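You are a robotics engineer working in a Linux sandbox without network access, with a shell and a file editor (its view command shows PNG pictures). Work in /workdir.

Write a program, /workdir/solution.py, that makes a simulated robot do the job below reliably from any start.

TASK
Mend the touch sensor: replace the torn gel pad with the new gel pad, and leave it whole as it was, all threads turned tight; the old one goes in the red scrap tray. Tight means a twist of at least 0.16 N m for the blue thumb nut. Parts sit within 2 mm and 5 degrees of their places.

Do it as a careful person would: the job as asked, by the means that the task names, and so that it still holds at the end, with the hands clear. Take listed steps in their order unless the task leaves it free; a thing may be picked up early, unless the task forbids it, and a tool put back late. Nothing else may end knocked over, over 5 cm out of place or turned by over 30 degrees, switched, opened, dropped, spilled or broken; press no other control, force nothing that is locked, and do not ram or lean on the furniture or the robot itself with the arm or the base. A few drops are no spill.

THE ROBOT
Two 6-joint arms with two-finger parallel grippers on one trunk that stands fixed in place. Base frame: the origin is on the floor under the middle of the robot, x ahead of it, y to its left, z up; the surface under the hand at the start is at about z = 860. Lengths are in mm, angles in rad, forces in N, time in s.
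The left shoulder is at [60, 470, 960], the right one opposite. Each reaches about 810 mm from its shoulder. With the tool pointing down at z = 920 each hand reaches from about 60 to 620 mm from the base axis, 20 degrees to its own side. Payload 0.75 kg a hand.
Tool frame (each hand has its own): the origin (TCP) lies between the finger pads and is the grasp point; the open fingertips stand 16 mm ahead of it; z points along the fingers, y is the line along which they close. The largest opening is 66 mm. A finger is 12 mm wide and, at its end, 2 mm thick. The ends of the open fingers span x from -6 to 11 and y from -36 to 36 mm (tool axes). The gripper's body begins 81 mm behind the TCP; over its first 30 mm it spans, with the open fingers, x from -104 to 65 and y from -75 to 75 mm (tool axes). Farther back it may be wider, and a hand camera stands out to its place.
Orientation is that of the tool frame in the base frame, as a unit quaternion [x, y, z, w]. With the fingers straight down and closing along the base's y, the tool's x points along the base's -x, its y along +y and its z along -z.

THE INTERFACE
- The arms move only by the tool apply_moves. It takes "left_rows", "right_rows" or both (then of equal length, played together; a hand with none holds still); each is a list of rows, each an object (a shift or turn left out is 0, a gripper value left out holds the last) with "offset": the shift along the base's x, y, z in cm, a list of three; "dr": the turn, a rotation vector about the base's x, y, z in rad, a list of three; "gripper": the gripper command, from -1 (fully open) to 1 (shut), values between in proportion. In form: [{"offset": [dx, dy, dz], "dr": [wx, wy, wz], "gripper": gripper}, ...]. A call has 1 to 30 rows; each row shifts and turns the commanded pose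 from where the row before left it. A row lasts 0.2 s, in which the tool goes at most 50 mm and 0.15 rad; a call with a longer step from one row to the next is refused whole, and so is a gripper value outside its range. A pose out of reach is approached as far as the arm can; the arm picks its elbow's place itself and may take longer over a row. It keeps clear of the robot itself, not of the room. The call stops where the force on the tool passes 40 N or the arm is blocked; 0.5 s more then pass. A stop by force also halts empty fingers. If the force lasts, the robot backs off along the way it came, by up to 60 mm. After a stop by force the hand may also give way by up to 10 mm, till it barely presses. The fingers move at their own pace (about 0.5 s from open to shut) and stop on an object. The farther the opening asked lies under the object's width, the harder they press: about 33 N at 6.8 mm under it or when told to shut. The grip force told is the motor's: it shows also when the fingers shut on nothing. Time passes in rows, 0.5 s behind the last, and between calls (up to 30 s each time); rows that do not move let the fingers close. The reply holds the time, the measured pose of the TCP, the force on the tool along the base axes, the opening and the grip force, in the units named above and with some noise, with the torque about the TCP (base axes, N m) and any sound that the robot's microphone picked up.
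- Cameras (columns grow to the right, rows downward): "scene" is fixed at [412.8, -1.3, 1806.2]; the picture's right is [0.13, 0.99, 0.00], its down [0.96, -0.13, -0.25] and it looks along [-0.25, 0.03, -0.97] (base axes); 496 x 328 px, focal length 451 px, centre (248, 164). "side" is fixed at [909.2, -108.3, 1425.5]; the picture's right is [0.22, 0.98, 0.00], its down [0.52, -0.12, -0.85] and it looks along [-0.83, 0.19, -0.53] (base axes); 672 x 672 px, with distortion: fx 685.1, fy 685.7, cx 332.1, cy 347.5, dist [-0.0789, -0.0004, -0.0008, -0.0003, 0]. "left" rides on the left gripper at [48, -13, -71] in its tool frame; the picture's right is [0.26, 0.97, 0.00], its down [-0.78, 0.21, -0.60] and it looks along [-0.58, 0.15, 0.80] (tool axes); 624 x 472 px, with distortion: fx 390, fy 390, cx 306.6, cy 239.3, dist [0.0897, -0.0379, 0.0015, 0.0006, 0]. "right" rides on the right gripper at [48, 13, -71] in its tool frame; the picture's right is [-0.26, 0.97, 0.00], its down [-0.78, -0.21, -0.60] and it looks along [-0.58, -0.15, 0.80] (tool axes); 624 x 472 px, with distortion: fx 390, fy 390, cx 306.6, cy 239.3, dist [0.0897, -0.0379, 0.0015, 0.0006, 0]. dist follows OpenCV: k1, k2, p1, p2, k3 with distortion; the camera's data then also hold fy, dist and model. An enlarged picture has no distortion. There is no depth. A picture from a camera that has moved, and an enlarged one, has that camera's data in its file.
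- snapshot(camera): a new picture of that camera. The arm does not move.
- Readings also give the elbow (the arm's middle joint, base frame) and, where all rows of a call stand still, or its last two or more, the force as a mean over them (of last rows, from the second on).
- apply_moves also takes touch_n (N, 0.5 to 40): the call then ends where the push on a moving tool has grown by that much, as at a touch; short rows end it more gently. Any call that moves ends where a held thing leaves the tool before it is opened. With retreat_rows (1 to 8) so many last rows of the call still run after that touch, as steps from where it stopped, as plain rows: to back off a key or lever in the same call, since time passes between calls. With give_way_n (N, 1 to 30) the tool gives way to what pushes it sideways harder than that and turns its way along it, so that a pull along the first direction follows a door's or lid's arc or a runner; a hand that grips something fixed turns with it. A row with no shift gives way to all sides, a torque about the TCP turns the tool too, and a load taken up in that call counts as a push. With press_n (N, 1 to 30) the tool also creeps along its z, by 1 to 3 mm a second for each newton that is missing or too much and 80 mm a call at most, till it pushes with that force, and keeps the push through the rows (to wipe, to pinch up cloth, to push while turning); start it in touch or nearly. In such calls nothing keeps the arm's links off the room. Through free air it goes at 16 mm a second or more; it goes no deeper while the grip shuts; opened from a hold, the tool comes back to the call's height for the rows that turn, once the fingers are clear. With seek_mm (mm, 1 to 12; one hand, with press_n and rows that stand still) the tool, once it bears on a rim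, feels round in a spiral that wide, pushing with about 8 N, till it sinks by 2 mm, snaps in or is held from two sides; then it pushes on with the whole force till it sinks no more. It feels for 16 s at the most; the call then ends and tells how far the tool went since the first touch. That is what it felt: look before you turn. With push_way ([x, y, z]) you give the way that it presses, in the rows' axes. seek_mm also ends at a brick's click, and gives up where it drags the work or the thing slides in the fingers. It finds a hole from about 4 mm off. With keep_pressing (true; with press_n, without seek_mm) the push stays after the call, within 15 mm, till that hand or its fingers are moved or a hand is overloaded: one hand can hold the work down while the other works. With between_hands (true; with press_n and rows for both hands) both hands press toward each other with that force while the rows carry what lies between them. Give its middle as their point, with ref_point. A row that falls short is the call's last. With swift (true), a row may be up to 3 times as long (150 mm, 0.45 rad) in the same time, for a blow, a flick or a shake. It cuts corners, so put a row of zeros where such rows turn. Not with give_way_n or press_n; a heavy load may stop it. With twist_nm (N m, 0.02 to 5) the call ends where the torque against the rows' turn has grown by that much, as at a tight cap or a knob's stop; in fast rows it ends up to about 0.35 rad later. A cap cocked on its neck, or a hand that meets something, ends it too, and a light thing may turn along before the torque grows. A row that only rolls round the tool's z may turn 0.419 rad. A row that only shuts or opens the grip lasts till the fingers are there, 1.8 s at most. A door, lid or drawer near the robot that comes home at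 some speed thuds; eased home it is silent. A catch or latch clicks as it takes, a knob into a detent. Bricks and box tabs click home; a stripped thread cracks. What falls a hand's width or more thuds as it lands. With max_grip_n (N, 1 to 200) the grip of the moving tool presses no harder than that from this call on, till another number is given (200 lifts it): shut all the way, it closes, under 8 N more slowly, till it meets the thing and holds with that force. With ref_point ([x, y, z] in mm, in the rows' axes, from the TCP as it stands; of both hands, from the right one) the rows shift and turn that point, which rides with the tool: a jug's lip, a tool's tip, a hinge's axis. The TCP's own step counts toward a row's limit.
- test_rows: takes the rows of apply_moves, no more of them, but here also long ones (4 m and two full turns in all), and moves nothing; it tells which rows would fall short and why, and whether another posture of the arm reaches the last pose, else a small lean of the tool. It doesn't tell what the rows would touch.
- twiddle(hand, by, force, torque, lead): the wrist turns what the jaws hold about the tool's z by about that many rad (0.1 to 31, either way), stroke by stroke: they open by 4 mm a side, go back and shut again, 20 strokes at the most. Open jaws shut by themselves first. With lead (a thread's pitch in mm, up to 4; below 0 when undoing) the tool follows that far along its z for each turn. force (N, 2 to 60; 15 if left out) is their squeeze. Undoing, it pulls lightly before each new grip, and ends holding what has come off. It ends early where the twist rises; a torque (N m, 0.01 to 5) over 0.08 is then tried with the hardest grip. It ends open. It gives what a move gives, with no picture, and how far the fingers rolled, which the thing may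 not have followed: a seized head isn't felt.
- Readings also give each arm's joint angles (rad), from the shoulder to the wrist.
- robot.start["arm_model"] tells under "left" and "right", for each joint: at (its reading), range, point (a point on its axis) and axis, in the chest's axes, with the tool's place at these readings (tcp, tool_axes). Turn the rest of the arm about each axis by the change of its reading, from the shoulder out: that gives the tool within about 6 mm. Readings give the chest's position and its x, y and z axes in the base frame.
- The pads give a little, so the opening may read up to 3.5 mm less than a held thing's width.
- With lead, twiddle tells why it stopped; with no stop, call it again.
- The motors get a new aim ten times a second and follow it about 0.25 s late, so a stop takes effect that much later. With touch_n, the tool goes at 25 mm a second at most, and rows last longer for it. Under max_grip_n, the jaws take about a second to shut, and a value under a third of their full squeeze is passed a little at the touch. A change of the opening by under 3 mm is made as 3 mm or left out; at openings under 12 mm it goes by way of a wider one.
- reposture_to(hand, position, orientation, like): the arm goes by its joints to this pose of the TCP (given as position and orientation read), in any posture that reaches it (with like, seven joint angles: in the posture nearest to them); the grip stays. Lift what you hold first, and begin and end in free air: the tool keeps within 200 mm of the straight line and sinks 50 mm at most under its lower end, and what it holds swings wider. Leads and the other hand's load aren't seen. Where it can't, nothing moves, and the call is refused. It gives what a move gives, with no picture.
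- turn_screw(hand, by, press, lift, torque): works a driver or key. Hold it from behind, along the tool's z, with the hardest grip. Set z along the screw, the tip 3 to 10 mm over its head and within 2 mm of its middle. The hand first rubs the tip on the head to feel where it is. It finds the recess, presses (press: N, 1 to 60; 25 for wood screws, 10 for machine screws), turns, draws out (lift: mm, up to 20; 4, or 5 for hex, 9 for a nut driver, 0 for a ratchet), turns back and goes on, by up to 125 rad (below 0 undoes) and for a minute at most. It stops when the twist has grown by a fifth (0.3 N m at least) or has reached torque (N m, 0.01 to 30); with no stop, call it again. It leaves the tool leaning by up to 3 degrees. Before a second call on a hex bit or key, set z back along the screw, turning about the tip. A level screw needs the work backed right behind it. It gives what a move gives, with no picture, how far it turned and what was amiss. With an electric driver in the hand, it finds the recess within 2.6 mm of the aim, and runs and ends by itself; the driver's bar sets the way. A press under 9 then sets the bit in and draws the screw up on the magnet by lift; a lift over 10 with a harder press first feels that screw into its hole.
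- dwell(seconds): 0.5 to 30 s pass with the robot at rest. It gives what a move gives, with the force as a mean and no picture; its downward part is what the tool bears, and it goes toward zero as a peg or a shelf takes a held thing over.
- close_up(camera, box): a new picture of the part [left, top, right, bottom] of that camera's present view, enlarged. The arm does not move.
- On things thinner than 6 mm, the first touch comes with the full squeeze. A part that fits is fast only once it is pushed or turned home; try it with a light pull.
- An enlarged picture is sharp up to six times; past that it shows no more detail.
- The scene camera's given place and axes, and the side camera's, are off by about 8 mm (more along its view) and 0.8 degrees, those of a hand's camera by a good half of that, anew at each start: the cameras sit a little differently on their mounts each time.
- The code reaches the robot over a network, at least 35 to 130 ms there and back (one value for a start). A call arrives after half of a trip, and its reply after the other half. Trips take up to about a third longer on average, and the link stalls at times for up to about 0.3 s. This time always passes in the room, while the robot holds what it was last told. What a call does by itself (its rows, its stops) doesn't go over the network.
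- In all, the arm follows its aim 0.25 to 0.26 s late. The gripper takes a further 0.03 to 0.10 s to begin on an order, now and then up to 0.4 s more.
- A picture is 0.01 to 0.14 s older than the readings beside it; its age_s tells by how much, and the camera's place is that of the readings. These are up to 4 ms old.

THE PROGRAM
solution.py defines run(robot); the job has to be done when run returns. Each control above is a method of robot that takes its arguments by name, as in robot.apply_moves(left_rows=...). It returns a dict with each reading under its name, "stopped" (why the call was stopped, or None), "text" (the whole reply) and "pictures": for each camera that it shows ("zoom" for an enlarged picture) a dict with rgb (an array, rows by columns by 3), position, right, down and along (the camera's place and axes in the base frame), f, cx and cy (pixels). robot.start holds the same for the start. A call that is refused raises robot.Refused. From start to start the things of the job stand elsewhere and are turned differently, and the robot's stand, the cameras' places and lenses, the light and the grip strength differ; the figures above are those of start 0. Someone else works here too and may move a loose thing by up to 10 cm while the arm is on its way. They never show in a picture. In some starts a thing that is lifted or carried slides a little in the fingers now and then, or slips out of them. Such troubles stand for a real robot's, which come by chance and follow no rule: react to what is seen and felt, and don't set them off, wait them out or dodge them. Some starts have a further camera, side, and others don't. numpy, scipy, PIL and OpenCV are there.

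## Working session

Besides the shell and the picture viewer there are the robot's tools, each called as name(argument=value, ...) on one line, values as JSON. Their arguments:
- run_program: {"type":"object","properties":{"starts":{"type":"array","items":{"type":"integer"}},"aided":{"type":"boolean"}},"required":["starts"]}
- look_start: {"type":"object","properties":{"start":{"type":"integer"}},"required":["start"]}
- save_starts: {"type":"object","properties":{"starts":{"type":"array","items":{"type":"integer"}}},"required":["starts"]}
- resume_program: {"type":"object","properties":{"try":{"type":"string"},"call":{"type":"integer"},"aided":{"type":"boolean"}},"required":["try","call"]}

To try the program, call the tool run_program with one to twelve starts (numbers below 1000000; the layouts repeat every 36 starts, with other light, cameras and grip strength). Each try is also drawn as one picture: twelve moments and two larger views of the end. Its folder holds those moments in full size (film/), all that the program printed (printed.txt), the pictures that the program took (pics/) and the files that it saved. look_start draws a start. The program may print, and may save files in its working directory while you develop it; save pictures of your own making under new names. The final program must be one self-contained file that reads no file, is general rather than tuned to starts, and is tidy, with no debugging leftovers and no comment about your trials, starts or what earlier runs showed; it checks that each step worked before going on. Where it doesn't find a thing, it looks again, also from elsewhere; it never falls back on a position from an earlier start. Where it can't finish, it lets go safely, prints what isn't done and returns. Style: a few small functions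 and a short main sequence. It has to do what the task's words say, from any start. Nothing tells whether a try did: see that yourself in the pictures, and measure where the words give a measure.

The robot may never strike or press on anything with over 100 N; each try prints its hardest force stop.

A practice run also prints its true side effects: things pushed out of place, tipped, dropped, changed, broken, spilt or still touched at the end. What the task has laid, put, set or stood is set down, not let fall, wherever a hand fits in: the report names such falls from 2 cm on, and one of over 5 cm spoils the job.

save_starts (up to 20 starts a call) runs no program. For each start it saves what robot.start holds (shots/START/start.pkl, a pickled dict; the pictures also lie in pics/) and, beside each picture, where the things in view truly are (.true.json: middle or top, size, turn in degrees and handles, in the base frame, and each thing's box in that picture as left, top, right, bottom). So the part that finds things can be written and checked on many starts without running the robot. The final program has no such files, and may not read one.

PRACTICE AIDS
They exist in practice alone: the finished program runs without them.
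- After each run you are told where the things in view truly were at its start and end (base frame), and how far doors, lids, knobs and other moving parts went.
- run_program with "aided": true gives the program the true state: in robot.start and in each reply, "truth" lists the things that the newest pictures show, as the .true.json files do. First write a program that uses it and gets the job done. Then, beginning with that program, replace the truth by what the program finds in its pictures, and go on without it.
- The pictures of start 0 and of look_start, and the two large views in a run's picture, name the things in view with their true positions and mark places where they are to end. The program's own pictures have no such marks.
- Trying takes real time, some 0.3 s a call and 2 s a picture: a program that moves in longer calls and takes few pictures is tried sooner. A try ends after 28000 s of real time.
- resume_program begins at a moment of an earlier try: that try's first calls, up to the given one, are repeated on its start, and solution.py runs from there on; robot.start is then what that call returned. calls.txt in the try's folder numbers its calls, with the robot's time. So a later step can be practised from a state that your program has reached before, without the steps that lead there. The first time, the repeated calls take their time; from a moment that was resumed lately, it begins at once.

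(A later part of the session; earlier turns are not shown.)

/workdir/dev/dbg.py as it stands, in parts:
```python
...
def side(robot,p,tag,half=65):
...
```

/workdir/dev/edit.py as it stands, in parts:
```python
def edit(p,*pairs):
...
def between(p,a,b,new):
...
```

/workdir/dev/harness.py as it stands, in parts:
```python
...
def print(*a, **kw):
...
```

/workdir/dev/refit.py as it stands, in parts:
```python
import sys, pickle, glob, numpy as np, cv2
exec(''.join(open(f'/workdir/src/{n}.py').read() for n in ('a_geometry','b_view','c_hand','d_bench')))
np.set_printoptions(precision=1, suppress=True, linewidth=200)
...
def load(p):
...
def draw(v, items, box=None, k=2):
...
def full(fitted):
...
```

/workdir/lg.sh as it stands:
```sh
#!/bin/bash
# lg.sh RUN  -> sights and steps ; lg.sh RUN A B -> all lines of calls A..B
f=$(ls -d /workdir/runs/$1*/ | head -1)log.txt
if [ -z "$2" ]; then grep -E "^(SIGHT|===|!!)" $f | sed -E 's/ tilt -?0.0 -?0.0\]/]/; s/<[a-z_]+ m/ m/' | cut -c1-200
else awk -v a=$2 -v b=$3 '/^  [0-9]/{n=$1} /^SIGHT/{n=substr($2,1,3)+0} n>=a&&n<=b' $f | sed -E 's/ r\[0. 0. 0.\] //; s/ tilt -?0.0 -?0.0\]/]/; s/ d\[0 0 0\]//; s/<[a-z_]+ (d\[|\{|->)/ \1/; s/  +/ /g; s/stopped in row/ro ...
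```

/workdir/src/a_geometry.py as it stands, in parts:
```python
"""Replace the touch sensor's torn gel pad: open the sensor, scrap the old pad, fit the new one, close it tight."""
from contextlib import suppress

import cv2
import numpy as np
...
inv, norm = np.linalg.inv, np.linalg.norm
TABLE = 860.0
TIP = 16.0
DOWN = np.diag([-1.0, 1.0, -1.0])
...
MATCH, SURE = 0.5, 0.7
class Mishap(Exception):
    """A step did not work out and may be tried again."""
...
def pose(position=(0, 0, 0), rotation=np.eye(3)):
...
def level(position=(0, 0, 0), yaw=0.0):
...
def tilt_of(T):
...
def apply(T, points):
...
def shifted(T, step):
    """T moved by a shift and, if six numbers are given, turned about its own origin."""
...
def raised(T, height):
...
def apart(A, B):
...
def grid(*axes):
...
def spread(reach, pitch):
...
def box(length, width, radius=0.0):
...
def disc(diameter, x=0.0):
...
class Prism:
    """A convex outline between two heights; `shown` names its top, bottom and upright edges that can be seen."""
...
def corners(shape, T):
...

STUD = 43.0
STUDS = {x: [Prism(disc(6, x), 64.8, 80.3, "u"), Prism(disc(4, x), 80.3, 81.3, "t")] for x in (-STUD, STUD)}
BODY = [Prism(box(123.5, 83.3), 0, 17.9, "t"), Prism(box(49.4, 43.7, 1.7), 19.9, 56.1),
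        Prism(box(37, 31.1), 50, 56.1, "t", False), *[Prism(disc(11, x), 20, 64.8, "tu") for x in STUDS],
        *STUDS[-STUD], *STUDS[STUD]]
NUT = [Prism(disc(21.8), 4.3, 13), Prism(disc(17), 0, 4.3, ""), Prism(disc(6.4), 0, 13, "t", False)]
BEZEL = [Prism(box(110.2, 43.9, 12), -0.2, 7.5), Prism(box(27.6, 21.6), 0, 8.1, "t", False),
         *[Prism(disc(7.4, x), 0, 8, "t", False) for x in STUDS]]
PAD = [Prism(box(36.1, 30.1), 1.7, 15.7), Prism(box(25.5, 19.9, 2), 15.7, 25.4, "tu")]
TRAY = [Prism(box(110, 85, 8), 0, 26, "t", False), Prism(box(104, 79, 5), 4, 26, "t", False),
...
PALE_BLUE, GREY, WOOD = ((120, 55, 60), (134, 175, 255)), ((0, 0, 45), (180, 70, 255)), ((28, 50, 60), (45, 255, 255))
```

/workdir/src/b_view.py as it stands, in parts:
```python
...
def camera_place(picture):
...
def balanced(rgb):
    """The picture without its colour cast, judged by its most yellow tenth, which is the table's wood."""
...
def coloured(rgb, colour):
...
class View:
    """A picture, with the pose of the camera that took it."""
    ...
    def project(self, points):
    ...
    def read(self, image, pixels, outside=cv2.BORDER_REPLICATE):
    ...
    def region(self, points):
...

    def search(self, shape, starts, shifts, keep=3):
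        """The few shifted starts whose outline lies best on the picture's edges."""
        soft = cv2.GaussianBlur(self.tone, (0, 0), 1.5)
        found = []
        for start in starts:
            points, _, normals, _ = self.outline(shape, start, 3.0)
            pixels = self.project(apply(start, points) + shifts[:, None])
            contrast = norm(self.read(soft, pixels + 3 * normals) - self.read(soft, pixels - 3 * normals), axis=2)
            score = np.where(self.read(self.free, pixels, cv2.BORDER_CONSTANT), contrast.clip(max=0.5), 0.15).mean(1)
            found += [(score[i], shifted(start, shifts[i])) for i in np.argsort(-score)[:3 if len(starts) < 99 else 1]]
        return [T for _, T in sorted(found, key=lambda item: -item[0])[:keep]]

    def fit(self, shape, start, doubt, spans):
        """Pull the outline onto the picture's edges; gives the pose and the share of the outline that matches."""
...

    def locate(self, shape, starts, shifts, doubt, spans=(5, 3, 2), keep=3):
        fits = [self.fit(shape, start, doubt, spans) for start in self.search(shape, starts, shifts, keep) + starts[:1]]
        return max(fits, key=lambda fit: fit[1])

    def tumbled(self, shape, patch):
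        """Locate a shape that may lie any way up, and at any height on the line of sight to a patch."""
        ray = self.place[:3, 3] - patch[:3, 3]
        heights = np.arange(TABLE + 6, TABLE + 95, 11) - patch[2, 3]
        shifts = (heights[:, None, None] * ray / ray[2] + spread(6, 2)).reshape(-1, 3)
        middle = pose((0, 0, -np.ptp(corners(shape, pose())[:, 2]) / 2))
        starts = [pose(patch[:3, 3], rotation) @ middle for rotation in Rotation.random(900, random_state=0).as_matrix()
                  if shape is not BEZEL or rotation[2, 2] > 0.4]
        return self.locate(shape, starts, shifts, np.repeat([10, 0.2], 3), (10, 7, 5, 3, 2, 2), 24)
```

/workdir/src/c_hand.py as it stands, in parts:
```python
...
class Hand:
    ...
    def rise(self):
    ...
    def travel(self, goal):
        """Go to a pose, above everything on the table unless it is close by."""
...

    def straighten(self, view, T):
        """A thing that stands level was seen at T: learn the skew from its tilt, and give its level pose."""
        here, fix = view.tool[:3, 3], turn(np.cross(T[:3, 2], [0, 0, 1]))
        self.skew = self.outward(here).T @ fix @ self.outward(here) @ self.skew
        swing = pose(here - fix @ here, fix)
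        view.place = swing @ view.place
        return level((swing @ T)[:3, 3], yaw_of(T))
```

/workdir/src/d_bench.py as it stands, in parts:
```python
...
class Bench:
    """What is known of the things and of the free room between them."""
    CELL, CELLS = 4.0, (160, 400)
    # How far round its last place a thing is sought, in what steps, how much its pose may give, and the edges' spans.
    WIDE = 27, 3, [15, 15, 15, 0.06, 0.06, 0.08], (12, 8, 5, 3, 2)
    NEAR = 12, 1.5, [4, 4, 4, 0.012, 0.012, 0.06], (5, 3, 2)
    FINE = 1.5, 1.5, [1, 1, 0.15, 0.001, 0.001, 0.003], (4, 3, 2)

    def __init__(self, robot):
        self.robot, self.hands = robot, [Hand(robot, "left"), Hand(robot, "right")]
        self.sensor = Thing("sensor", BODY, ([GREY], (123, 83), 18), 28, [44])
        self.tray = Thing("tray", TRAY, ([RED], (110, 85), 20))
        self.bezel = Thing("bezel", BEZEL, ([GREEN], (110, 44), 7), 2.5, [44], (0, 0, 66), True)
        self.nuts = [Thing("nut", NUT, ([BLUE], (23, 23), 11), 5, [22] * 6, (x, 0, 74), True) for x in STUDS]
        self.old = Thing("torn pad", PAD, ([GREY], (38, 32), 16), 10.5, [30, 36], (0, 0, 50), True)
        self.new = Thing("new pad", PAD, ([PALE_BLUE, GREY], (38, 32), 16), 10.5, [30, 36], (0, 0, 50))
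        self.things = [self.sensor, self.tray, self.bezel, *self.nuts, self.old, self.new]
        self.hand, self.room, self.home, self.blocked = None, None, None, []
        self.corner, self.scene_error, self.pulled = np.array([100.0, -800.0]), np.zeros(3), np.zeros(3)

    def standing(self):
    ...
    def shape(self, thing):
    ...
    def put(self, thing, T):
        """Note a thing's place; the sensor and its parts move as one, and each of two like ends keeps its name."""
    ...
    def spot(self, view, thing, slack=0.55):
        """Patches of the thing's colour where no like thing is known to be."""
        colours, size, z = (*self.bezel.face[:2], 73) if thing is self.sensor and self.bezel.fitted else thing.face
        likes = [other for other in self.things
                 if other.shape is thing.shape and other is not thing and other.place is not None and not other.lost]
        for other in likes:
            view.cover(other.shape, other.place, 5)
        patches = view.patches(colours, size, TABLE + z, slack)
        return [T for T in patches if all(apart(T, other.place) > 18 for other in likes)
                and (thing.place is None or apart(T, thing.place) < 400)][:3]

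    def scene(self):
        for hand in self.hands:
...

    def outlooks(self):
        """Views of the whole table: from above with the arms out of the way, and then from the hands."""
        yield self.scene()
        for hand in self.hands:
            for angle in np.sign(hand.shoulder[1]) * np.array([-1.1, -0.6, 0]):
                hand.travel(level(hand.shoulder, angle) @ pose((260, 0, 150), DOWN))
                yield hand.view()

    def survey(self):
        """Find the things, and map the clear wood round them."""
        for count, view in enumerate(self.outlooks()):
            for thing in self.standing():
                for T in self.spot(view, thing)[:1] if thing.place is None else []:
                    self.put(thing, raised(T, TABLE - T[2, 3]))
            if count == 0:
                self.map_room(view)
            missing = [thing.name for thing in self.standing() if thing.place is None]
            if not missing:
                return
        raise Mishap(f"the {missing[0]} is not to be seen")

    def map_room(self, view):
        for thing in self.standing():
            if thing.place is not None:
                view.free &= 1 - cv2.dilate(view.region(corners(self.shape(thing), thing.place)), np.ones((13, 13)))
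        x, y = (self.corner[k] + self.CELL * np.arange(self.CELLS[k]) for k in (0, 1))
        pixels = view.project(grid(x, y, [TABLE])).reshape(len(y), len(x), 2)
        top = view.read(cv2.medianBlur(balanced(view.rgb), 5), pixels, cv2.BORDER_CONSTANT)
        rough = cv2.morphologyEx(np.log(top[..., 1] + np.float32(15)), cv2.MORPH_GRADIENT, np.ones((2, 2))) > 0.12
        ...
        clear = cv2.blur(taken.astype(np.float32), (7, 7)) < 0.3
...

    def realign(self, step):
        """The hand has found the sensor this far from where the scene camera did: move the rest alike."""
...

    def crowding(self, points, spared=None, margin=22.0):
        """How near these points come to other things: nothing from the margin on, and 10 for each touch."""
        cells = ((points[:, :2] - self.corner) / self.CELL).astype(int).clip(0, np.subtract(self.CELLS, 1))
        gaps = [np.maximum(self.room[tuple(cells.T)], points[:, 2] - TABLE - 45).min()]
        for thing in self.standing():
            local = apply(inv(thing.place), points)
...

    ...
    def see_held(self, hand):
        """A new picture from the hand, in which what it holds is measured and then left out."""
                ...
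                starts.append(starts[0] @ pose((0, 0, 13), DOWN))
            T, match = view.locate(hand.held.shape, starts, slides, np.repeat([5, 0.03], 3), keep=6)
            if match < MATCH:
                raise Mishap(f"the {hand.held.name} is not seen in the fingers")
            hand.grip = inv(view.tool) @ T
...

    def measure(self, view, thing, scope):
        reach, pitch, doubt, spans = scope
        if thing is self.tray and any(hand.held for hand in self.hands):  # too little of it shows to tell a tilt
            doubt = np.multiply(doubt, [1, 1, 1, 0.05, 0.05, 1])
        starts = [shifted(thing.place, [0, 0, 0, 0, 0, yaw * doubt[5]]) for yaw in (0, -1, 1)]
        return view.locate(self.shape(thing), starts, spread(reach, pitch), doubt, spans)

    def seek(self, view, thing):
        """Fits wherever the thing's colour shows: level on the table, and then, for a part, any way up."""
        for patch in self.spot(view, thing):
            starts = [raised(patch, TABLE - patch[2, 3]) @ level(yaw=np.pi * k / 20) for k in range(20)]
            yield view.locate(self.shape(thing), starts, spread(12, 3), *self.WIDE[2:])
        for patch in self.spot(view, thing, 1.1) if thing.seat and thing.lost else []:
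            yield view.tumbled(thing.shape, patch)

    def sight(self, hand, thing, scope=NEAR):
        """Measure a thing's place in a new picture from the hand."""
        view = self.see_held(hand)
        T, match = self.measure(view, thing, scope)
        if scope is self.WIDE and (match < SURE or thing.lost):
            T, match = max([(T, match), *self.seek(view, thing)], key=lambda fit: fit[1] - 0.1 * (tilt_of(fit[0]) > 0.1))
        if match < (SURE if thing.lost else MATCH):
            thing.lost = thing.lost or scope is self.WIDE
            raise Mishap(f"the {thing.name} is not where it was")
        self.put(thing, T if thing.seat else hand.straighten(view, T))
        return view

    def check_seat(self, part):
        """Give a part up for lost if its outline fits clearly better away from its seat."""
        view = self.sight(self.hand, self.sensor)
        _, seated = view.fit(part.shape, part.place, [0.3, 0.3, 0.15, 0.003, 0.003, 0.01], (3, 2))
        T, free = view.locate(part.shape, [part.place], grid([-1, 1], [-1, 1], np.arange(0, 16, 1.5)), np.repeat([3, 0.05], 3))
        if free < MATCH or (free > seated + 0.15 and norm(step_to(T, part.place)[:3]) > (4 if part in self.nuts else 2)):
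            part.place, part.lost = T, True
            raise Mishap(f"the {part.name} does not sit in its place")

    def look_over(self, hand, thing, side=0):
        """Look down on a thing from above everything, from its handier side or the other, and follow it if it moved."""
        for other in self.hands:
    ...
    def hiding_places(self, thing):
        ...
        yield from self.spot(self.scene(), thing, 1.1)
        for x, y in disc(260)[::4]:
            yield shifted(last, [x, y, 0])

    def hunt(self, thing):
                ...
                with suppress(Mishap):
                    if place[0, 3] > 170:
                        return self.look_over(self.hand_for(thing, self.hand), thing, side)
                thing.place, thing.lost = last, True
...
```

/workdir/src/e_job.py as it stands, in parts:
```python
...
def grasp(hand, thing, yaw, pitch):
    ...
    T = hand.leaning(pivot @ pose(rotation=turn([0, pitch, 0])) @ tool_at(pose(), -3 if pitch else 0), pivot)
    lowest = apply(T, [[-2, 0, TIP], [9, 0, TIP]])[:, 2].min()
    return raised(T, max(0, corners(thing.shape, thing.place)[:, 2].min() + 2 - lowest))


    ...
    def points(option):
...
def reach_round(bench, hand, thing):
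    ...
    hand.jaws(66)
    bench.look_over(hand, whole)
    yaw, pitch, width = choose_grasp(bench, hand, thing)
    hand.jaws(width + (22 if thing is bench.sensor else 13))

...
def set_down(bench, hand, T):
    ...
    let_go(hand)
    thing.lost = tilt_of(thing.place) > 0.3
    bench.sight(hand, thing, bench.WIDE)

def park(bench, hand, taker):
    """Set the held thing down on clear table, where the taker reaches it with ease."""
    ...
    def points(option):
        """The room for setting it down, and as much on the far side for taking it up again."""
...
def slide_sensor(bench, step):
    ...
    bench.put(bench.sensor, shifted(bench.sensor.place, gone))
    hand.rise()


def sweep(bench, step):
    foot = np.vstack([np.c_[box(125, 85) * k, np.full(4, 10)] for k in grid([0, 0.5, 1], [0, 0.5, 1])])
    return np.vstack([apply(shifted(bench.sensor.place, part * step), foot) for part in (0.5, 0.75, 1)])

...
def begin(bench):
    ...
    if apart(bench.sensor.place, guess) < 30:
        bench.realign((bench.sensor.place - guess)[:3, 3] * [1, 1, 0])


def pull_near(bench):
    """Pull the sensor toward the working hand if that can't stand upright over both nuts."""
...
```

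```bash
cd /workdir && cat > /tmp/u11.py <<'E'
exec(open('/workdir/dev/refit.py').read().replace("for n in ('a_geometry','b_view','c_hand','d_bench')))","for n in ('a_geometry','b_view','c_hand','d_bench')).replace('contrast.clip(max=0.5), 0.15','contrast.clip(max=0.2), 0.06'))"))
for p in sorted(glob.glob('runs/02[78]_start*/[0-9]*_sensor.pkl')+glob.glob('runs/033_start*/[0-9]*_sensor.pkl')):
    d,v=load(p)
    if d['held']!='bezel' or len(d['fits'])<2 or abs(d['fits'][1]['shifts']).max()>2: continue
    f=d['fits'][1]; v.place=f['place']; v.free=f['free']; shape=full(d['fitted']); S=f['starts'][0]
    F=[v.fit(shape,S@level((x,0,0)),f['doubt'],(4,3,2)) for x in np.arange(-4.5,4.6,1.5)]
    x=lambda T:(inv(S)@T)[0,3]
    T,m=max(F,key=lambda f:f[1]); T2,m2=v.fit(shape,S,[3,3,.15,.001,.001,.003],(10,6,3,2))
    print(p[5:-11],f"was {x(f['T']):.1f} {f['match']:.2f} | best {x(T):.1f} {m:.2f} | wide {x(T2):.1f} {m2:.2f} |",' '.join(f"{x(T):.1f}:{m:.2f}" for T,m in F))
E
python3 /tmp/u11.py
```

```text
027_start73/362 was 0.5 0.75 | best 0.5 0.68 | wide 0.5 0.69 | -3.8:0.57 -3.2:0.56 -2.2:0.55 0.5:0.68 0.5:0.67 2.7:0.50 5.0:0.46
027_start86/427 was -0.5 0.71 | best -1.7 0.98 | wide -0.5 0.71 | -3.5:0.58 -1.7:0.97 -1.7:0.98 -0.5:0.71 1.3:0.53 2.8:0.54 4.5:0.50
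027_start96/374 was 0.1 0.90 | best 0.1 0.90 | wide 0.2 0.89 | -4.3:0.44 -2.8:0.45 0.0:0.87 0.1:0.90 0.2:0.84 1.8:0.67 4.5:0.50
027_start99/458 was 0.8 0.90 | best 0.8 0.89 | wide 0.8 0.88 | -4.4:0.52 -2.7:0.57 -1.6:0.59 0.8:0.89 0.8:0.88 2.5:0.60 3.6:0.58
027_start99/541 was 0.9 0.85 | best 0.9 0.85 | wide 0.7 0.78 | -4.2:0.59 -2.9:0.66 -1.4:0.59 0.9:0.85 1.1:0.84 3.4:0.59 3.5:0.59
028_start117/371 was -0.3 0.85 | best -0.3 0.85 | wide -0.3 0.85 | -4.3:0.51 -3.0:0.54 -0.3:0.82 -0.3:0.85 0.9:0.67 2.4:0.65 5.1:0.53
028_start118/471 was -0.9 0.76 | best -0.8 0.75 | wide -0.9 0.77 | -4.4:0.37 -1.1:0.74 -0.9:0.75 -0.8:0.75 1.5:0.58 2.7:0.35 4.3:0.34
028_start119/395 was -2.6 0.89 | best -2.7 0.90 | wide -2.7 0.89 | -2.7:0.90 -2.7:0.89 -2.6:0.89 0.0:0.49 2.4:0.46 3.4:0.51 4.5:0.40
028_start121/549 was -0.5 0.78 | best 0.8 0.81 | wide -0.5 0.76 | -3.8:0.48 -3.1:0.50 -0.6:0.76 -0.5:0.76 0.8:0.81 2.4:0.66 3.6:0.50
028_start123/354 was -0.1 0.70 | best -0.1 0.70 | wide -0.2 0.71 | -4.3:0.43 -2.9:0.49 -0.4:0.62 -0.1:0.70 1.8:0.67 1.9:0.68 3.7:0.63
028_start125/446 was 0.1 0.88 | best 0.2 0.89 | wide 0.1 0.88 | -4.2:0.42 -2.4:0.48 -0.7:0.70 0.1:0.88 0.2:0.89 2.1:0.70 4.8:0.52
028_start126/450 was -1.3 0.87 | best -1.3 0.87 | wide -1.2 0.86 | -4.4:0.61 -2.3:0.75 -1.3:0.87 -1.1:0.84 1.5:0.53 2.6:0.47 4.8:0.51
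028_start130/419 was -0.6 0.89 | best -0.6 0.89 | wide -1.9 0.74 | -4.7:0.62 -1.9:0.76 -1.9:0.76 -0.6:0.89 1.8:0.59 1.9:0.59 4.3:0.50
028_start131/476 was 2.2 0.74 | best 3.8 0.85 | wide 3.8 0.79 | -4.7:0.48 -3.0:0.44 -1.3:0.50 -0.3:0.50 2.2:0.73 3.8:0.85 5.0:0.65
028_start133/449 was -0.0 0.70 | best -0.0 0.70 | wide -0.9 0.69 | -5.2:0.43 -2.3:0.58 -0.9:0.67 -0.0:0.70 1.0:0.69 2.3:0.64 4.9:0.52
028_start137/364 was -1.0 0.90 | best -1.0 0.90 | wide -2.2 0.82 | -4.5:0.57 -2.2:0.82 -2.2:0.83 -1.0:0.90 1.1:0.60 3.5:0.42 4.6:0.44
033_start134/405 was 0.6 0.75 | best 0.6 0.77 | wide 0.6 0.76 | -4.6:0.52 -3.1:0.52 -0.4:0.57 0.6:0.75 0.6:0.77 2.8:0.46 5.2:0.42
033_start140/452 was -0.6 0.58 | best 1.4 0.61 | wide 0.9 0.68 | -4.8:0.50 -2.8:0.50 -1.1:0.56 -0.6:0.57 1.4:0.61 2.9:0.50 3.8:0.43
033_start140/477 was -0.4 0.65 | best 1.0 0.73 | wide -0.5 0.66 | -4.9:0.49 -2.6:0.51 -0.9:0.66 -0.4:0.65 1.0:0.73 3.0:0.57 3.3:0.49
033_start140/509 was 0.1 0.64 | best 1.7 0.77 | wide 0.2 0.64 | -4.2:0.44 -2.6:0.46 -1.4:0.45 0.1:0.64 1.5:0.73 1.7:0.77 3.3:0.62
033_start140/535 was 1.0 0.69 | best 2.0 0.73 | wide 1.0 0.68 | -4.4:0.42 -2.5:0.47 -1.1:0.49 1.0:0.68 1.0:0.68 2.0:0.73 3.8:0.51
033_start140/565 was 1.6 0.84 | best 1.6 0.84 | wide 1.6 0.84 | -3.9:0.46 -2.8:0.46 -0.9:0.52 1.5:0.83 1.6:0.84 1.6:0.83 3.8:0.54
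033_start143/387 was 0.6 0.74 | best 0.6 0.74 | wide 1.4 0.62 | -4.7:0.37 -2.4:0.38 -0.4:0.66 0.6:0.74 1.4:0.62 1.6:0.61 4.2:0.39
033_start147/510 was 0.9 0.74 | best 1.0 0.79 | wide 0.9 0.75 | -4.2:0.41 -3.8:0.46 -1.1:0.55 0.8:0.73 1.0:0.79 1.4:0.73 4.5:0.43
```

```bash
cd /workdir && ./sgt.sh 033_start152 315 440 "gel pad" | cut -c1-190; ./lg.sh 033_start152 366 386 170 | grep -v glide
```

```text
320_sensor look<look_over m [0.98, 0.86] [374.4 -80.8 -2.1 yaw 126.7] true [413.0, 140.0, 873.0] 1.0 0
323_new_pad look<rr m [0.96] [414.6 144.2 0.6 yaw 3.9] true [413.0, 140.0, 873.0] 1.0 0
328_new_pad rr<take m [1.0] [412.5 140.6 0.3 yaw 3.7] true [413.0, 140.0, 873.0] 1.0 0
!! Trouble: TEST DROP new pad at [307.7 121.5 26.3]
351_new_pad look<hunt m [1.0, 1.0, 1.0, 1.0, 1.0, 0.58] [307.1 112.7 2.1 yaw -9.9] true [307.0, 117.0, 873.0] -12.0 0
354_new_pad look<rr m [1.0] [307.1 112.8 2.1 yaw -10.5] true [307.0, 117.0, 873.0] -12.0 0
359_new_pad rr<take m [0.94] [308.4 115.6 1.0 yaw -10.1] true [307.0, 117.0, 873.0] -12.0 0
385_new_pad set_down<park m [0.42, 0.81, 0.84, 0.81, 0.86, 0.94] [544.4 310.9 14.8 yaw 104.5 tilt -3.6 -15.6] true [485.0, -75.0, 873.0] 132.0 0
392_new_pad look<rr m [0.39] [544.4 310.9 14.8 yaw 104.5 tilt -3.6 -15.6] true [485.0, -75.0, 873.0] 132.0 0
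!! Trouble: the new pad is not where it was
396_new_pad look<hunt m [0.39, 0.89] [539.8 562.8 -2.2 yaw 85.4 tilt -1.5 35.8] true [485.0, -75.0, 873.0] 132.0 0
399_new_pad look<hunt m [0.16] [539.8 562.8 -2.2 yaw 85.4 tilt -1.5 35.8] true [485.0, -75.0, 873.0] 132.0 0
402_new_pad look<hunt m [0.26, 0.3, 0.66, 0.69, 0.85] [601.4 201.9 93.8 yaw 80.1 tilt -56.6 1.1] true [485.0, -75.0, 873.0] 132.0 0
404_new_pad look<hunt m [0.24] [601.4 201.9 93.8 yaw 80.1 tilt -56.6 1.1] true [485.0, -75.0, 873.0] 132.0 0
409_new_pad look<hunt m [1.0, 1.0, 0.27, 1.0, 0.58, 0.97] [484.1 -77.5 1.2 yaw 134.1] true [485.0, -75.0, 873.0] 132.0 0
412_new_pad look<rr m [1.0] [484.0 -77.8 1.4 yaw 134.1] true [485.0, -75.0, 873.0] 132.0 0
417_new_pad rr<take m [0.91] [486.4 -77.5 0.5 yaw 134.1] true [485.0, -75.0, 873.0] 132.0 0
428_sensor look<offer m [0.8, 0.93] [371.3 -85.3 0.8 yaw 125.2] grip [-0.4 1.2 26.9] tilt [-0. -4.9] true [376.0, -121.0, 1003.0] 35.0 5
432_sensor offer<fit m [0.83, 0.9] [373.1 -86.2 0.6 yaw 125.5] grip [-0. 1.3 26.5] tilt [-0.6 -5.3] true [370.0, -81.0, 963.0] 124.0 1
439_sensor offer<fit m [0.79, 0.83] [372.7 -85.9 0.6 yaw 125.5] grip [-0. 1.2 26.6] tilt [-0.7 -5.1] true [371.0, -84.0, 939.0] 123.0 1
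 372 t470 r reach_round<take d[0. 0. 2.] -> p[305.3 111. 8.9] z[ 8.8 17.5] q1.36 f[-1.1 -0.4 1.9] tz-0.02 w42.9 g0.2 
 373 t471 r jaws<shut_on<reach_round{'max_grip_n': 200} -> p[306.2 110.5 9.2] z[ 9. 17.5] q1.36 f[-0.4 1.3 2.5] tz0.01 w31.0 g32.9 
 374 t473 r take<fetch d[ 0. 0. 35.] -> p[310.9 106.5 29. ] z[ 8.5 16.4] q1.34 f[-1.3 -3. -2.8] tz0.00 w31.0 g32.6 
 375 t475 r move<rise d[ 0. 0. 102.] r[ 7.8 -3.7 0.6] -> p[313.5 110.3 128.3] z[11.6 23.3] q1.33 f[ 0.7 0.6 -1.8] tz-0.02 w31.0 g33.1 
 376 t478 r roll<travel d[0. 0. 0.] r[-36.1 -74. 147.8] -> p[312.6 109.4 144.8] z[11.3 23.6] q-1.62 f[-0.6 -1.5 1. ] tz-0.03 w31.0 g33.0 
 377 t480 r move<travel d[ 174.6 -188.6 -19.8] r[ -9. 10.9 -22.9] -> p[489.2 -80.9 127. ] z[ 8.3 10.9] q-1.65 f[-7. -5.8 -3.2] tz0.01 w31.0 g33.5 
 378 t482 r move<travel d[ -2. 1.7 -98. ] r[-6.2 6.8 -0.2] -> p[486. -79.4 29.9] z[1.8 5.3] q-1.65 f[-1.9 -2.3 0.3] tz0.03 w31.0 g32.9 
 380 t484 r touch_down<set_down d[ 0. 0. -31.7]{'touch_n': 5} -> p[485.8 -79.6 14.1] z[1.6 5.2] q-1.65 f[-3.5 -4.3 -1.3] tz-0.04 w31.0 g33.0 row 7 the force on the tool c
 381 t486 r touch_down<set_down d[ 0. 0. -21.1]{'touch_n': 5} -> p[487. -78.3 14.4] z[1.9 5.3] q-1.65 f[ 0.3 -0.8 -0.9] tz-0.01 w31.0 g32.9 row 6 the force on the tool ch
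 382 t487 r jaws<open_up<let_go{'max_grip_n': 200} -> p[486.6 -78.6 14.3] z[1.7 5.4] q-1.65 f[2.2 2. 0.6] tz0.00 w43.9 g0.0 
 383 t489 r open_up<let_go d[-0.5 -4. 34.8] -> p[482.9 -81.8 37.2] z[0.5 4.1] q-1.65 f[-0.5 -0.4 -2.3] tz-0.05 w43.9 g0.1 
 384 t490 r jaws<open_up -> p[484.2 -81.9 38.8] z[0.6 4.2] q-1.65 f[6.5 6.8 0.4] tz0.02 w66.0 g0.0 
SIGHT 385_new_pad set_down<park<fetch m [0.42, 0.81, 0.84, 0.81, 0.86, 0.94] [544.4 310.9 14.8 yaw 104.5 tilt -3.6 -15.6] moved [ 54.3 384.7 8.5] skew [ 1.5 -0.2 -0. ]
 truth sensor bo [371.0, -83.0, 900.0] -56.0 0; gel pad [485.0, -75.0, 873.0] 132.0 0; bezel [339.0, 64.0, 864.0] -165.0 0; blue thum [488.0, -133.0, 866.0] -124.0 0; blu
!! cpu 12.6 before jaws<reach_round<take
 386 t503 l jaws<reach_round -> p[259.6 469.6 265.9] z[-0. -0.9] q-0.02 f[ 0.1 0.1 -0.2] tz-0.01 w66.0 g0.1 
```

```bash
cd /workdir && cp -r src src_033 && cat dev/edit.py && cat > /tmp/e1.py <<'E'
exec(open('/workdir/dev/edit.py').read())
edit('a_geometry.py',
('''PAD = [Prism(box(36.1, 30.1), 1.7, 15.7), Prism(box(25.5, 19.9, 2), 15.7, 25.4, "tu")]''',
 '''PAD = [Prism(box(36.1, 30.1), 1.5, 15.8), Prism(box(25.5, 19.9, 2), 15.8, 25.8, "tu"), Prism(box(33.6, 27.6), 0, 1.5, "")]'''),
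('''BODY = [Prism(box(123.5, 83.3), 0, 17.9, "t"), Prism(box(49.4, 43.7, 1.7), 19.9, 56.1),
        Prism(box(37, 31.1), 50, 56.1, "t", False), *[Prism(disc(11, x), 20, 64.8, "tu") for x in STUDS],
        *STUDS[-STUD], *STUDS[STUD]]''',
 '''POCKET = Prism(box(37, 31.1), 50, 56.1, "t", False)
BODY = [Prism(box(123.5, 83.3), 0, 17.9, "t"), Prism(box(49.4, 43.7, 1.7), 19.9, 56.1), POCKET,
        *[prism for x in STUDS for prism in (Prism(disc(11, x), 20, 64.8, "tu"), Prism(disc(6, x), 64.8, 80.3, "u"),
                                             Prism(disc(4, x), 80.3, 81.3, "t"))]]'''),
('''STUD = 43.0
STUDS = {x: [Prism(disc(6, x), 64.8, 80.3, "u"), Prism(disc(4, x), 80.3, 81.3, "t")] for x in (-STUD, STUD)}
''','''STUDS = -43.0, 43.0
'''))
edit('b_view.py',
('def search(self, shape, starts, shifts, keep=3):','def search(self, shape, starts, shifts, keep):'),
('contrast.clip(max=0.5), 0.15','contrast.clip(max=0.2), 0.06'),
('np.argsort(-score)[:3 if len(starts) < 99 else 1]','np.argsort(-score)[:max(keep // len(starts), 1)]'),
('spans=(5, 3, 2), keep=3):','spans=(5, 3, 2), keep=9):'),
('''    def tumbled(self, shape, patch):
        """Locate a shape that may lie any way up, and at any height on the line of sight to a patch."""
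        ray = self.place[:3, 3] - patch[:3, 3]
        heights = np.arange(TABLE + 6, TABLE + 95, 11) - patch[2, 3]
        shifts = (heights[:, None, None] * ray / ray[2] + spread(6, 2)).reshape(-1, 3)
        middle = pose((0, 0, -np.ptp(corners(shape, pose())[:, 2]) / 2))
        starts = [pose(patch[:3, 3], rotation) @ middle for rotation in Rotation.random(900, random_state=0).as_matrix()
                  if shape is not BEZEL or rotation[2, 2] > 0.4]
        return self.locate(shape, starts, shifts, np.repeat([10, 0.2], 3), (10, 7, 5, 3, 2, 2), 24)''',
'''    def tumbled(self, shape, middle, heights, around):
        """Locate a shape that may lie any way up, at these heights on the line of sight to its middle or around them."""
        ray = self.place[:3, 3] - middle
        shifts = np.vstack([(TABLE + height - middle[2]) * ray / ray[2] + around for height in heights])
        foot = pose((0, 0, -np.ptp(corners(shape, pose())[:, 2]) / 2))
        starts = [pose(middle, rotation) @ foot for rotation in Rotation.random(1200, random_state=0).as_matrix()
                  if shape is not BEZEL or rotation[2, 2] > 0.4]
        return self.locate(shape, starts, shifts, np.repeat([10, 0.2], 3), (10, 7, 5, 3, 2, 2), 60)'''))
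edit('d_bench.py',
('''    # How far round its last place a thing is sought, in what steps, how much its pose may give, and the edges' spans.
    WIDE = 27, 3, [15, 15, 15, 0.06, 0.06, 0.08], (12, 8, 5, 3, 2)
    NEAR = 12, 1.5, [4, 4, 4, 0.012, 0.012, 0.06], (5, 3, 2)
    FINE = 1.5, 1.5, [1, 1, 0.15, 0.001, 0.001, 0.003], (4, 3, 2)
''','''    # Where round its last place a thing is sought, how much its pose may give, the edges' spans, and the fits tried.
    WIDE = spread(27, 3), [15, 15, 15, 0.06, 0.06, 0.08], (12, 8, 5, 3, 2), 9
    NEAR = spread(12, 1.5), [4, 4, 4, 0.012, 0.012, 0.06], (5, 3, 2), 9
    FINE = spread(3, 1.5), [1, 1, 0.15, 0.001, 0.001, 0.003], (4, 3, 2), 75
'''),
('''        self.hand, self.room, self.home, self.blocked = None, None, None, []
''','''        self.hand, self.home, self.blocked = None, None, []
        self.clutter, self.room = np.full(self.CELLS, np.nan), None
'''),
('''        return [T for T in patches if all(apart(T, other.place) > 18 for other in likes)
                and (thing.place is None or apart(T, thing.place) < 400)][:3]
''','''        return [T for T in patches if all(apart(T, other.place) > 18 for other in likes)
                and (thing.place is None or apart(T, thing.place) < 400)
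                and not (GREY in colours and self.clutter[self.cells(T[:3, 3])] > 0.4)][:3]
'''),
('''    def outlooks(self):
        """Views of the whole table: from above with the arms out of the way, and then from the hands."""
        yield self.scene()
        for hand in self.hands:
            for angle in np.sign(hand.shoulder[1]) * np.array([-1.1, -0.6, 0]):
                hand.travel(level(hand.shoulder, angle) @ pose((260, 0, 150), DOWN))
                yield hand.view()

    def survey(self):
        """Find the things, and map the clear wood round them."""
        for count, view in enumerate(self.outlooks()):
''','''    def survey(self):
        """Find the things from above, or else from the hands, and map the clear wood round them."""
        for count, view in enumerate(chain([self.scene()], *(hand.look_round() for hand in self.hands))):
'''),
(between('d_bench.py','    def map_room','    def realign'),
'''    def cells(self, points):
        return tuple(((points[..., :2] - self.corner) / self.CELL).astype(int).clip(0, np.subtract(self.CELLS, 1)).T)

    def map_room(self, view):
        """Add what a view shows to the map of the clutter; what no view has shown is no room either."""
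        x, y = (self.corner[k] + self.CELL * np.arange(self.CELLS[k]) for k in (0, 1))
        pixels = view.project(grid(x, y, [TABLE])).reshape(len(y), len(x), 2).swapaxes(0, 1)
        fresh = np.isnan(self.clutter) & (cv2.erode(view.read(view.free, pixels, cv2.BORDER_CONSTANT), np.ones((5, 5))) > 0)
        for thing in self.standing():
            if thing.place is not None:
                view.free &= 1 - cv2.dilate(view.region(corners(self.shape(thing), thing.place)), np.ones((13, 13)))
        top = view.read(cv2.medianBlur(balanced(view.rgb), 5), pixels)
        rough = cv2.morphologyEx(np.log(top[..., 1] + np.float32(15)), cv2.MORPH_GRADIENT, np.ones((2, 2))) > 0.12
        taken = (rough | (coloured(top, WOOD) == 0)) * view.read(view.free, pixels)
        self.clutter[fresh] = cv2.blur(taken.astype(np.float32), (7, 7))[fresh]
        self.room = cv2.distanceTransform((self.clutter < 0.3).astype(np.uint8), cv2.DIST_L2, 5) * self.CELL

'''),
('''        cells = ((points[:, :2] - self.corner) / self.CELL).astype(int).clip(0, np.subtract(self.CELLS, 1))
        gaps = [np.maximum(self.room[tuple(cells.T)], points[:, 2] - TABLE - 45).min()]
''','''        gaps = [np.maximum(self.room[self.cells(points)], points[:, 2] - TABLE - 45).min()]
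'''),
('''slides, np.repeat([5, 0.03], 3), keep=6)
            if match < MATCH:
''','''slides, np.repeat([5, 0.03], 3), keep=12)
            if match < MATCH:
                hand.held.lost = True
'''),
(between('d_bench.py','    def measure','    def check_seat'),
'''    def measure(self, view, thing, scope):
        shifts, doubt, *rest = scope
        if thing is self.tray and any(hand.held for hand in self.hands):  # too little of it shows to tell a tilt
            doubt = np.multiply(doubt, [1, 1, 1, 0.05, 0.05, 1])
        starts = [shifted(thing.place, [0, 0, 0, 0, 0, yaw * doubt[5]]) for yaw in (0, -1, 1)]
        return view.locate(self.shape(thing), starts, shifts, doubt, *rest)

    def seek(self, view, thing):
        """Fits wherever the thing's colour shows: level on the table; for a part also any way up, and on the sensor."""
        for patch in self.spot(view, thing):
            starts = [raised(patch, TABLE - patch[2, 3]) @ level(yaw=np.pi * k / 20) for k in range(20)]
            yield view.locate(self.shape(thing), starts, spread(12, 3), *self.WIDE[1:])
        if thing.seat:
            for patch in self.spot(view, thing, 1.1):
                yield view.tumbled(thing.shape, patch[:3, 3], range(6, 95, 11), spread(6, 2))
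            T, match = self.measure(view, self.sensor, self.WIDE)
            if match > MATCH:
                yield view.locate(thing.shape, [T @ level(thing.rest)], *self.NEAR)
                if thing.shape is PAD and view.fit([POCKET], T, *self.FINE[1:3])[1] < SURE:
                    yield view.tumbled(PAD, apply(T, [0, 0, 70]), (64, 76), spread(18, 3))

    def sight(self, hand, thing, scope=NEAR):
        """Measure a thing's place in a new picture from the hand."""
        def merit(fit):
            return fit[1] - 0.1 * (tilt_of(fit[0]) > 0.1) - apart(fit[0], view.tool) / 2000

        view = self.see_held(hand)
        fits = [fit for fit in [self.measure(view, thing, scope)] if fit[1] > (SURE if thing.lost else MATCH)]
        if scope is self.WIDE and (thing.lost or thing.misses or not fits or fits[0][1] < SURE):
            fits += [fit for fit in self.seek(view, thing) if fit[1] > SURE]
        if not fits:
            thing.lost = thing.lost or scope is self.WIDE
            raise Mishap(f"the {thing.name} is not where it was")
        T, _ = max(fits, key=merit)
        self.put(thing, T if thing.seat else hand.straighten(view, T))
        return view

'''),
('''        for x, y in disc(260)[::4]:
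            yield shifted(last, [x, y, 0])
''','''        for x, y in disc(260)[::4]:
            yield shifted(last, [x, y, 0])
'''),
('''                    if place[0, 3] > 170:
''','''                    if place is last or self.crowding(apply(place, spread(40, 40)) * [1, 1, 0]) < 10:
''') if 0 else ('                    if place[0, 3] > 170:\n','                    if place[0, 3] > 170:\n'),
)
edit('a_geometry.py',('from contextlib import suppress\n','from contextlib import suppress\nfrom itertools import chain\n'))
edit('c_hand.py',('''    def straighten(self''','''    def look_round(self):
        """Views of the table all round the hand's own side."""
        for angle in np.sign(self.shoulder[1]) * np.array([-1.1, -0.6, 0]):
            self.travel(level(self.shoulder, angle) @ pose((260, 0, 150), DOWN))
            yield self.view()

    def straighten(self'''))
edit('e_job.py',
('''    lowest = apply(T, [[-2, 0, TIP], [9, 0, TIP]])[:, 2].min()
''','''    lowest = apply(T, grid([-2, 9], np.multiply([-0.5, 0.5], dict(thing.grips)[yaw]), [TIP]))[:, 2].min()
'''),
('''    bench.look_over(hand, whole)
    yaw, pitch''','''    bench.look_over(hand, whole, thing.misses // 2 % 2)
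    yaw, pitch'''),
('''    thing.lost = tilt_of(thing.place) > 0.3
''','''    thing.lost = thing.lost or tilt_of(thing.place) > 0.3
'''),
('''        bench.realign((bench.sensor.place - guess)[:3, 3] * [1, 1, 0])
''','''        bench.realign((bench.sensor.place - guess)[:3, 3] * [1, 1, 0])
    for view in bench.hand.look_round():
        bench.map_room(view)
'''),
('''        hand.rise()
    for thing in bench.things:
        if thing.lost:
''','''        hand.rise()
        if hand.held and hand.held.lost:
            park(bench, hand, bench.hand)
    for thing in bench.things:
        if thing.lost:
'''))
E
python3 /tmp/e1.py && ./build.sh None 1 && grep -n "STUD\b" src/*.py
```

```text
def edit(p,*pairs):
    p='/workdir/src/'+p; s=open(p).read()
    for a,b in pairs:
        assert s.count(a)==1,(p,a,s.count(a)); s=s.replace(a,b)
    open(p,'w').write(s)
def between(p,a,b,new):
    p='/workdir/src/'+p; s=open(p).read(); i=s.index(a); j=s.index(b,i+1) if b else len(s)
    open(p,'w').write(s[:i]+new+s[j:])Traceback (most recent call last):
  File "/tmp/e1.py", line 73, in <module>
    (between('d_bench.py','    def map_room','    def realign'),
     ~~~~~~~^^^^^^^^^^^^^^^^^^^^^^^^^^^^^^^^^^^^^^^^^^^^^^^^^^^
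TypeError: between() missing 1 required positional argument: 'new'
```

```bash
cd /workdir && cp src_033/* src/ && cat >> dev/edit.py <<'E'

def span(p,a,b):
    s=open('/workdir/src/'+p).read(); i=s.index(a); return s[i:s.index(b,i+1)]
E
python3 - <<'E'
s=open('/tmp/e1.py').read().replace("between(","span(")
i=s.index("('''        for x, y in disc(260)"); j=s.index("edit('a_geometry.py',('from contextlib")
s=s[:i]+"""('''        for x, y in disc(260)[::4]:
            yield shifted(last, [x, y, 0])
''','''        ring = [shifted(last, [x, y, 0]) for x, y in disc(220)[::3]]
        yield from (T for T in ring if self.room[self.cells(T[:3, 3])] > 15)
'''),
('''                    if place[0, 3] > 170:
                        return self''','''                    return self'''))
edit('b_view.py',('150 < middle[0] < 640','170 < middle[0] < 640'))
"""+s[j:]
open('/tmp/e1.py','w').write(s)
E
python3 /tmp/e1.py && ./build.sh None 1 && grep -n "STUD\b" src/*.py; grep -n "room" dev/harness.py
```

```text
1306 solution.py
```

```bash
cd /workdir && cat > /tmp/u12.py <<'E'
exec(open('/workdir/dev/refit.py').read())
import json,time,types
cv2.setNumThreads(1)
S=pickle.load(open('/tmp/padset.pkl','rb'))
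S=[o for i,o in enumerate(S) if (o[0][14:17] in('124','152') and o[0][18:21]>'382') or i%4==0][int(sys.argv[1])::2]
B={}
def bench_for(run,step):
    k=pickle.load(open(f'{run}/ck{step}.pkl','rb')); b=Bench(types.SimpleNamespace(start=k['start'])); b.__dict__.update(k['bench'])
    for t,d in zip(b.things,k['things']): t.__dict__.update(d)
    if run not in B:
        k1=pickle.load(open(f'{run}/ck1.pkl','rb')); b1=Bench(types.SimpleNamespace(start=k['start'])); b1.__dict__.update(k1['bench'])
        for t,d in zip(b1.things,k1['things']): t.__dict__.update(d)
        sc=sorted(glob.glob(f'{run}/pics/*scene.png')); f=sc[1]; pic=json.load(open(f[:-4]+'.json')); pic['rgb']=cv2.imread(f)[:,:,::-1].copy()
        b1.map_room(View(pic,shifted(camera_place(pic),b1.scene_error))); B[run]=b1.clutter
    b.clutter=B[run]; return b
for p,inside,t in S:
    d,v=load(p); run=p.rsplit('/',1)[0]; b=bench_for(run,4 if d['thing']=='torn pad' else 5)
    v.place=d['fits'][-1]['place']; v.free=d['fits'][0]['free'].copy(); v.tool=d['tool']
    th=b.old if d['thing']=='torn pad' else b.new; th.fitted=False; th.lost=True; th.place=d['fits'][0]['starts'][0]
    b.see_held=lambda hand: v; t0=time.time()
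    try: b.sight(None,th,b.WIDE); e=apply(th.place,[0,0,13])-t['centre']; r=f"{'OK   ' if norm(e)<22 and abs(np.degrees(tilt_of(th.place))-t['tilt'])<12 else 'near ' if norm(e)<25 else 'WRONG'} {e.round()} tilt {np.degrees(tilt_of(th.place)):.0f}/{t['tilt']}"
    except Mishap: r='none'
    print(p[14:-4],'in ' if inside else 'out',r,f'{time.time()-t0:.0f}s',flush=True)
E
export OMP_NUM_THREADS=1 OPENBLAS_NUM_THREADS=1; python3 /tmp/u12.py 0 > /tmp/a.txt & python3 /tmp/u12.py 1 > /tmp/b.txt; wait; sort /tmp/a.txt /tmp/b.txt | grep -v "OK  \|out none"; cat /tmp/a.txt /tmp/b.txt | awk '{print $2,$3}' | sort | uniq -c
```

```text
124/424_new_pad out WRONG [ 103. -487.   32.] tilt 97/0 19s
141/300_torn_pad in  WRONG [221.  74. -74.] tilt 148/79 26s
141/333_torn_pad in  WRONG [  44. -117.  -62.] tilt 145/79 21s
141/352_torn_pad out WRONG [-26. -12.   3.] tilt 97/79 6s
141/397_torn_pad out WRONG [ -45. -215.  -60.] tilt 49/79 20s
141/408_torn_pad in  none 14s
141/444_torn_pad in  near  [-11.  16.  -9.] tilt 133/79 6s
144/300_torn_pad in  near  [-6. -7.  4.] tilt 111/90 19s
144/329_torn_pad in  none 26s
144/374_torn_pad in  WRONG [205.  10. -64.] tilt 150/90 25s
144/464_torn_pad in  WRONG [207.  10. -65.] tilt 152/90 21s
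144/713_torn_pad out WRONG [267. 337. -65.] tilt 85/90 12s
150/384_new_pad out WRONG [ 92. 124.  48.] tilt 85/90 11s
150/439_new_pad in  none 11s
152/399_new_pad out WRONG [101. 869. -12.] tilt 46/0 8s
152/404_new_pad in  none 14s
     27 in OK
      4 in WRONG
      2 in near
      4 in none
      1 out OK
      6 out WRONG
     17 out none
```

```bash
cd /workdir && python3 - <<'E'
s=open('/tmp/u12.py').read()
s=s.replace("S=[o for i,o in enumerate(S) if","S0=S; _=[o for i,o in enumerate(S) if").replace("B={}","S=[o for o in S0 if o[0][14:21] in sys.argv[2:]]; B={}; ims=[]")
s+='''    im=draw(v,[(PAD,th.place,(0,255,255))],k=1); cv2.putText(im,p[14:21]+f" {v.fit(PAD,th.place,b.FINE[1],(2,))[1]:.2f} c{b.clutter[b.cells(th.place[:3,3])]:.2f} {th.place[:3,3].round()}",(3,15),0,.5,(255,255,255),1); cv2.imwrite(f'/tmp/w_{p[14:17]}_{p[18:21]}.png',im)
'''
open('/tmp/u13.py','w').write(s)
E
export OMP_NUM_THREADS=1 OPENBLAS_NUM_THREADS=1; rm -f /tmp/w_*; python3 /tmp/u13.py 0 124/424 141/300 141/333 141/397 >/dev/null & python3 /tmp/u13.py 0 144/374 144/713 150/384 152/399 141/352 > /dev/null; wait; python3 tile.py 3 560 /tmp/w_*.png
```

```text
(no output)
```

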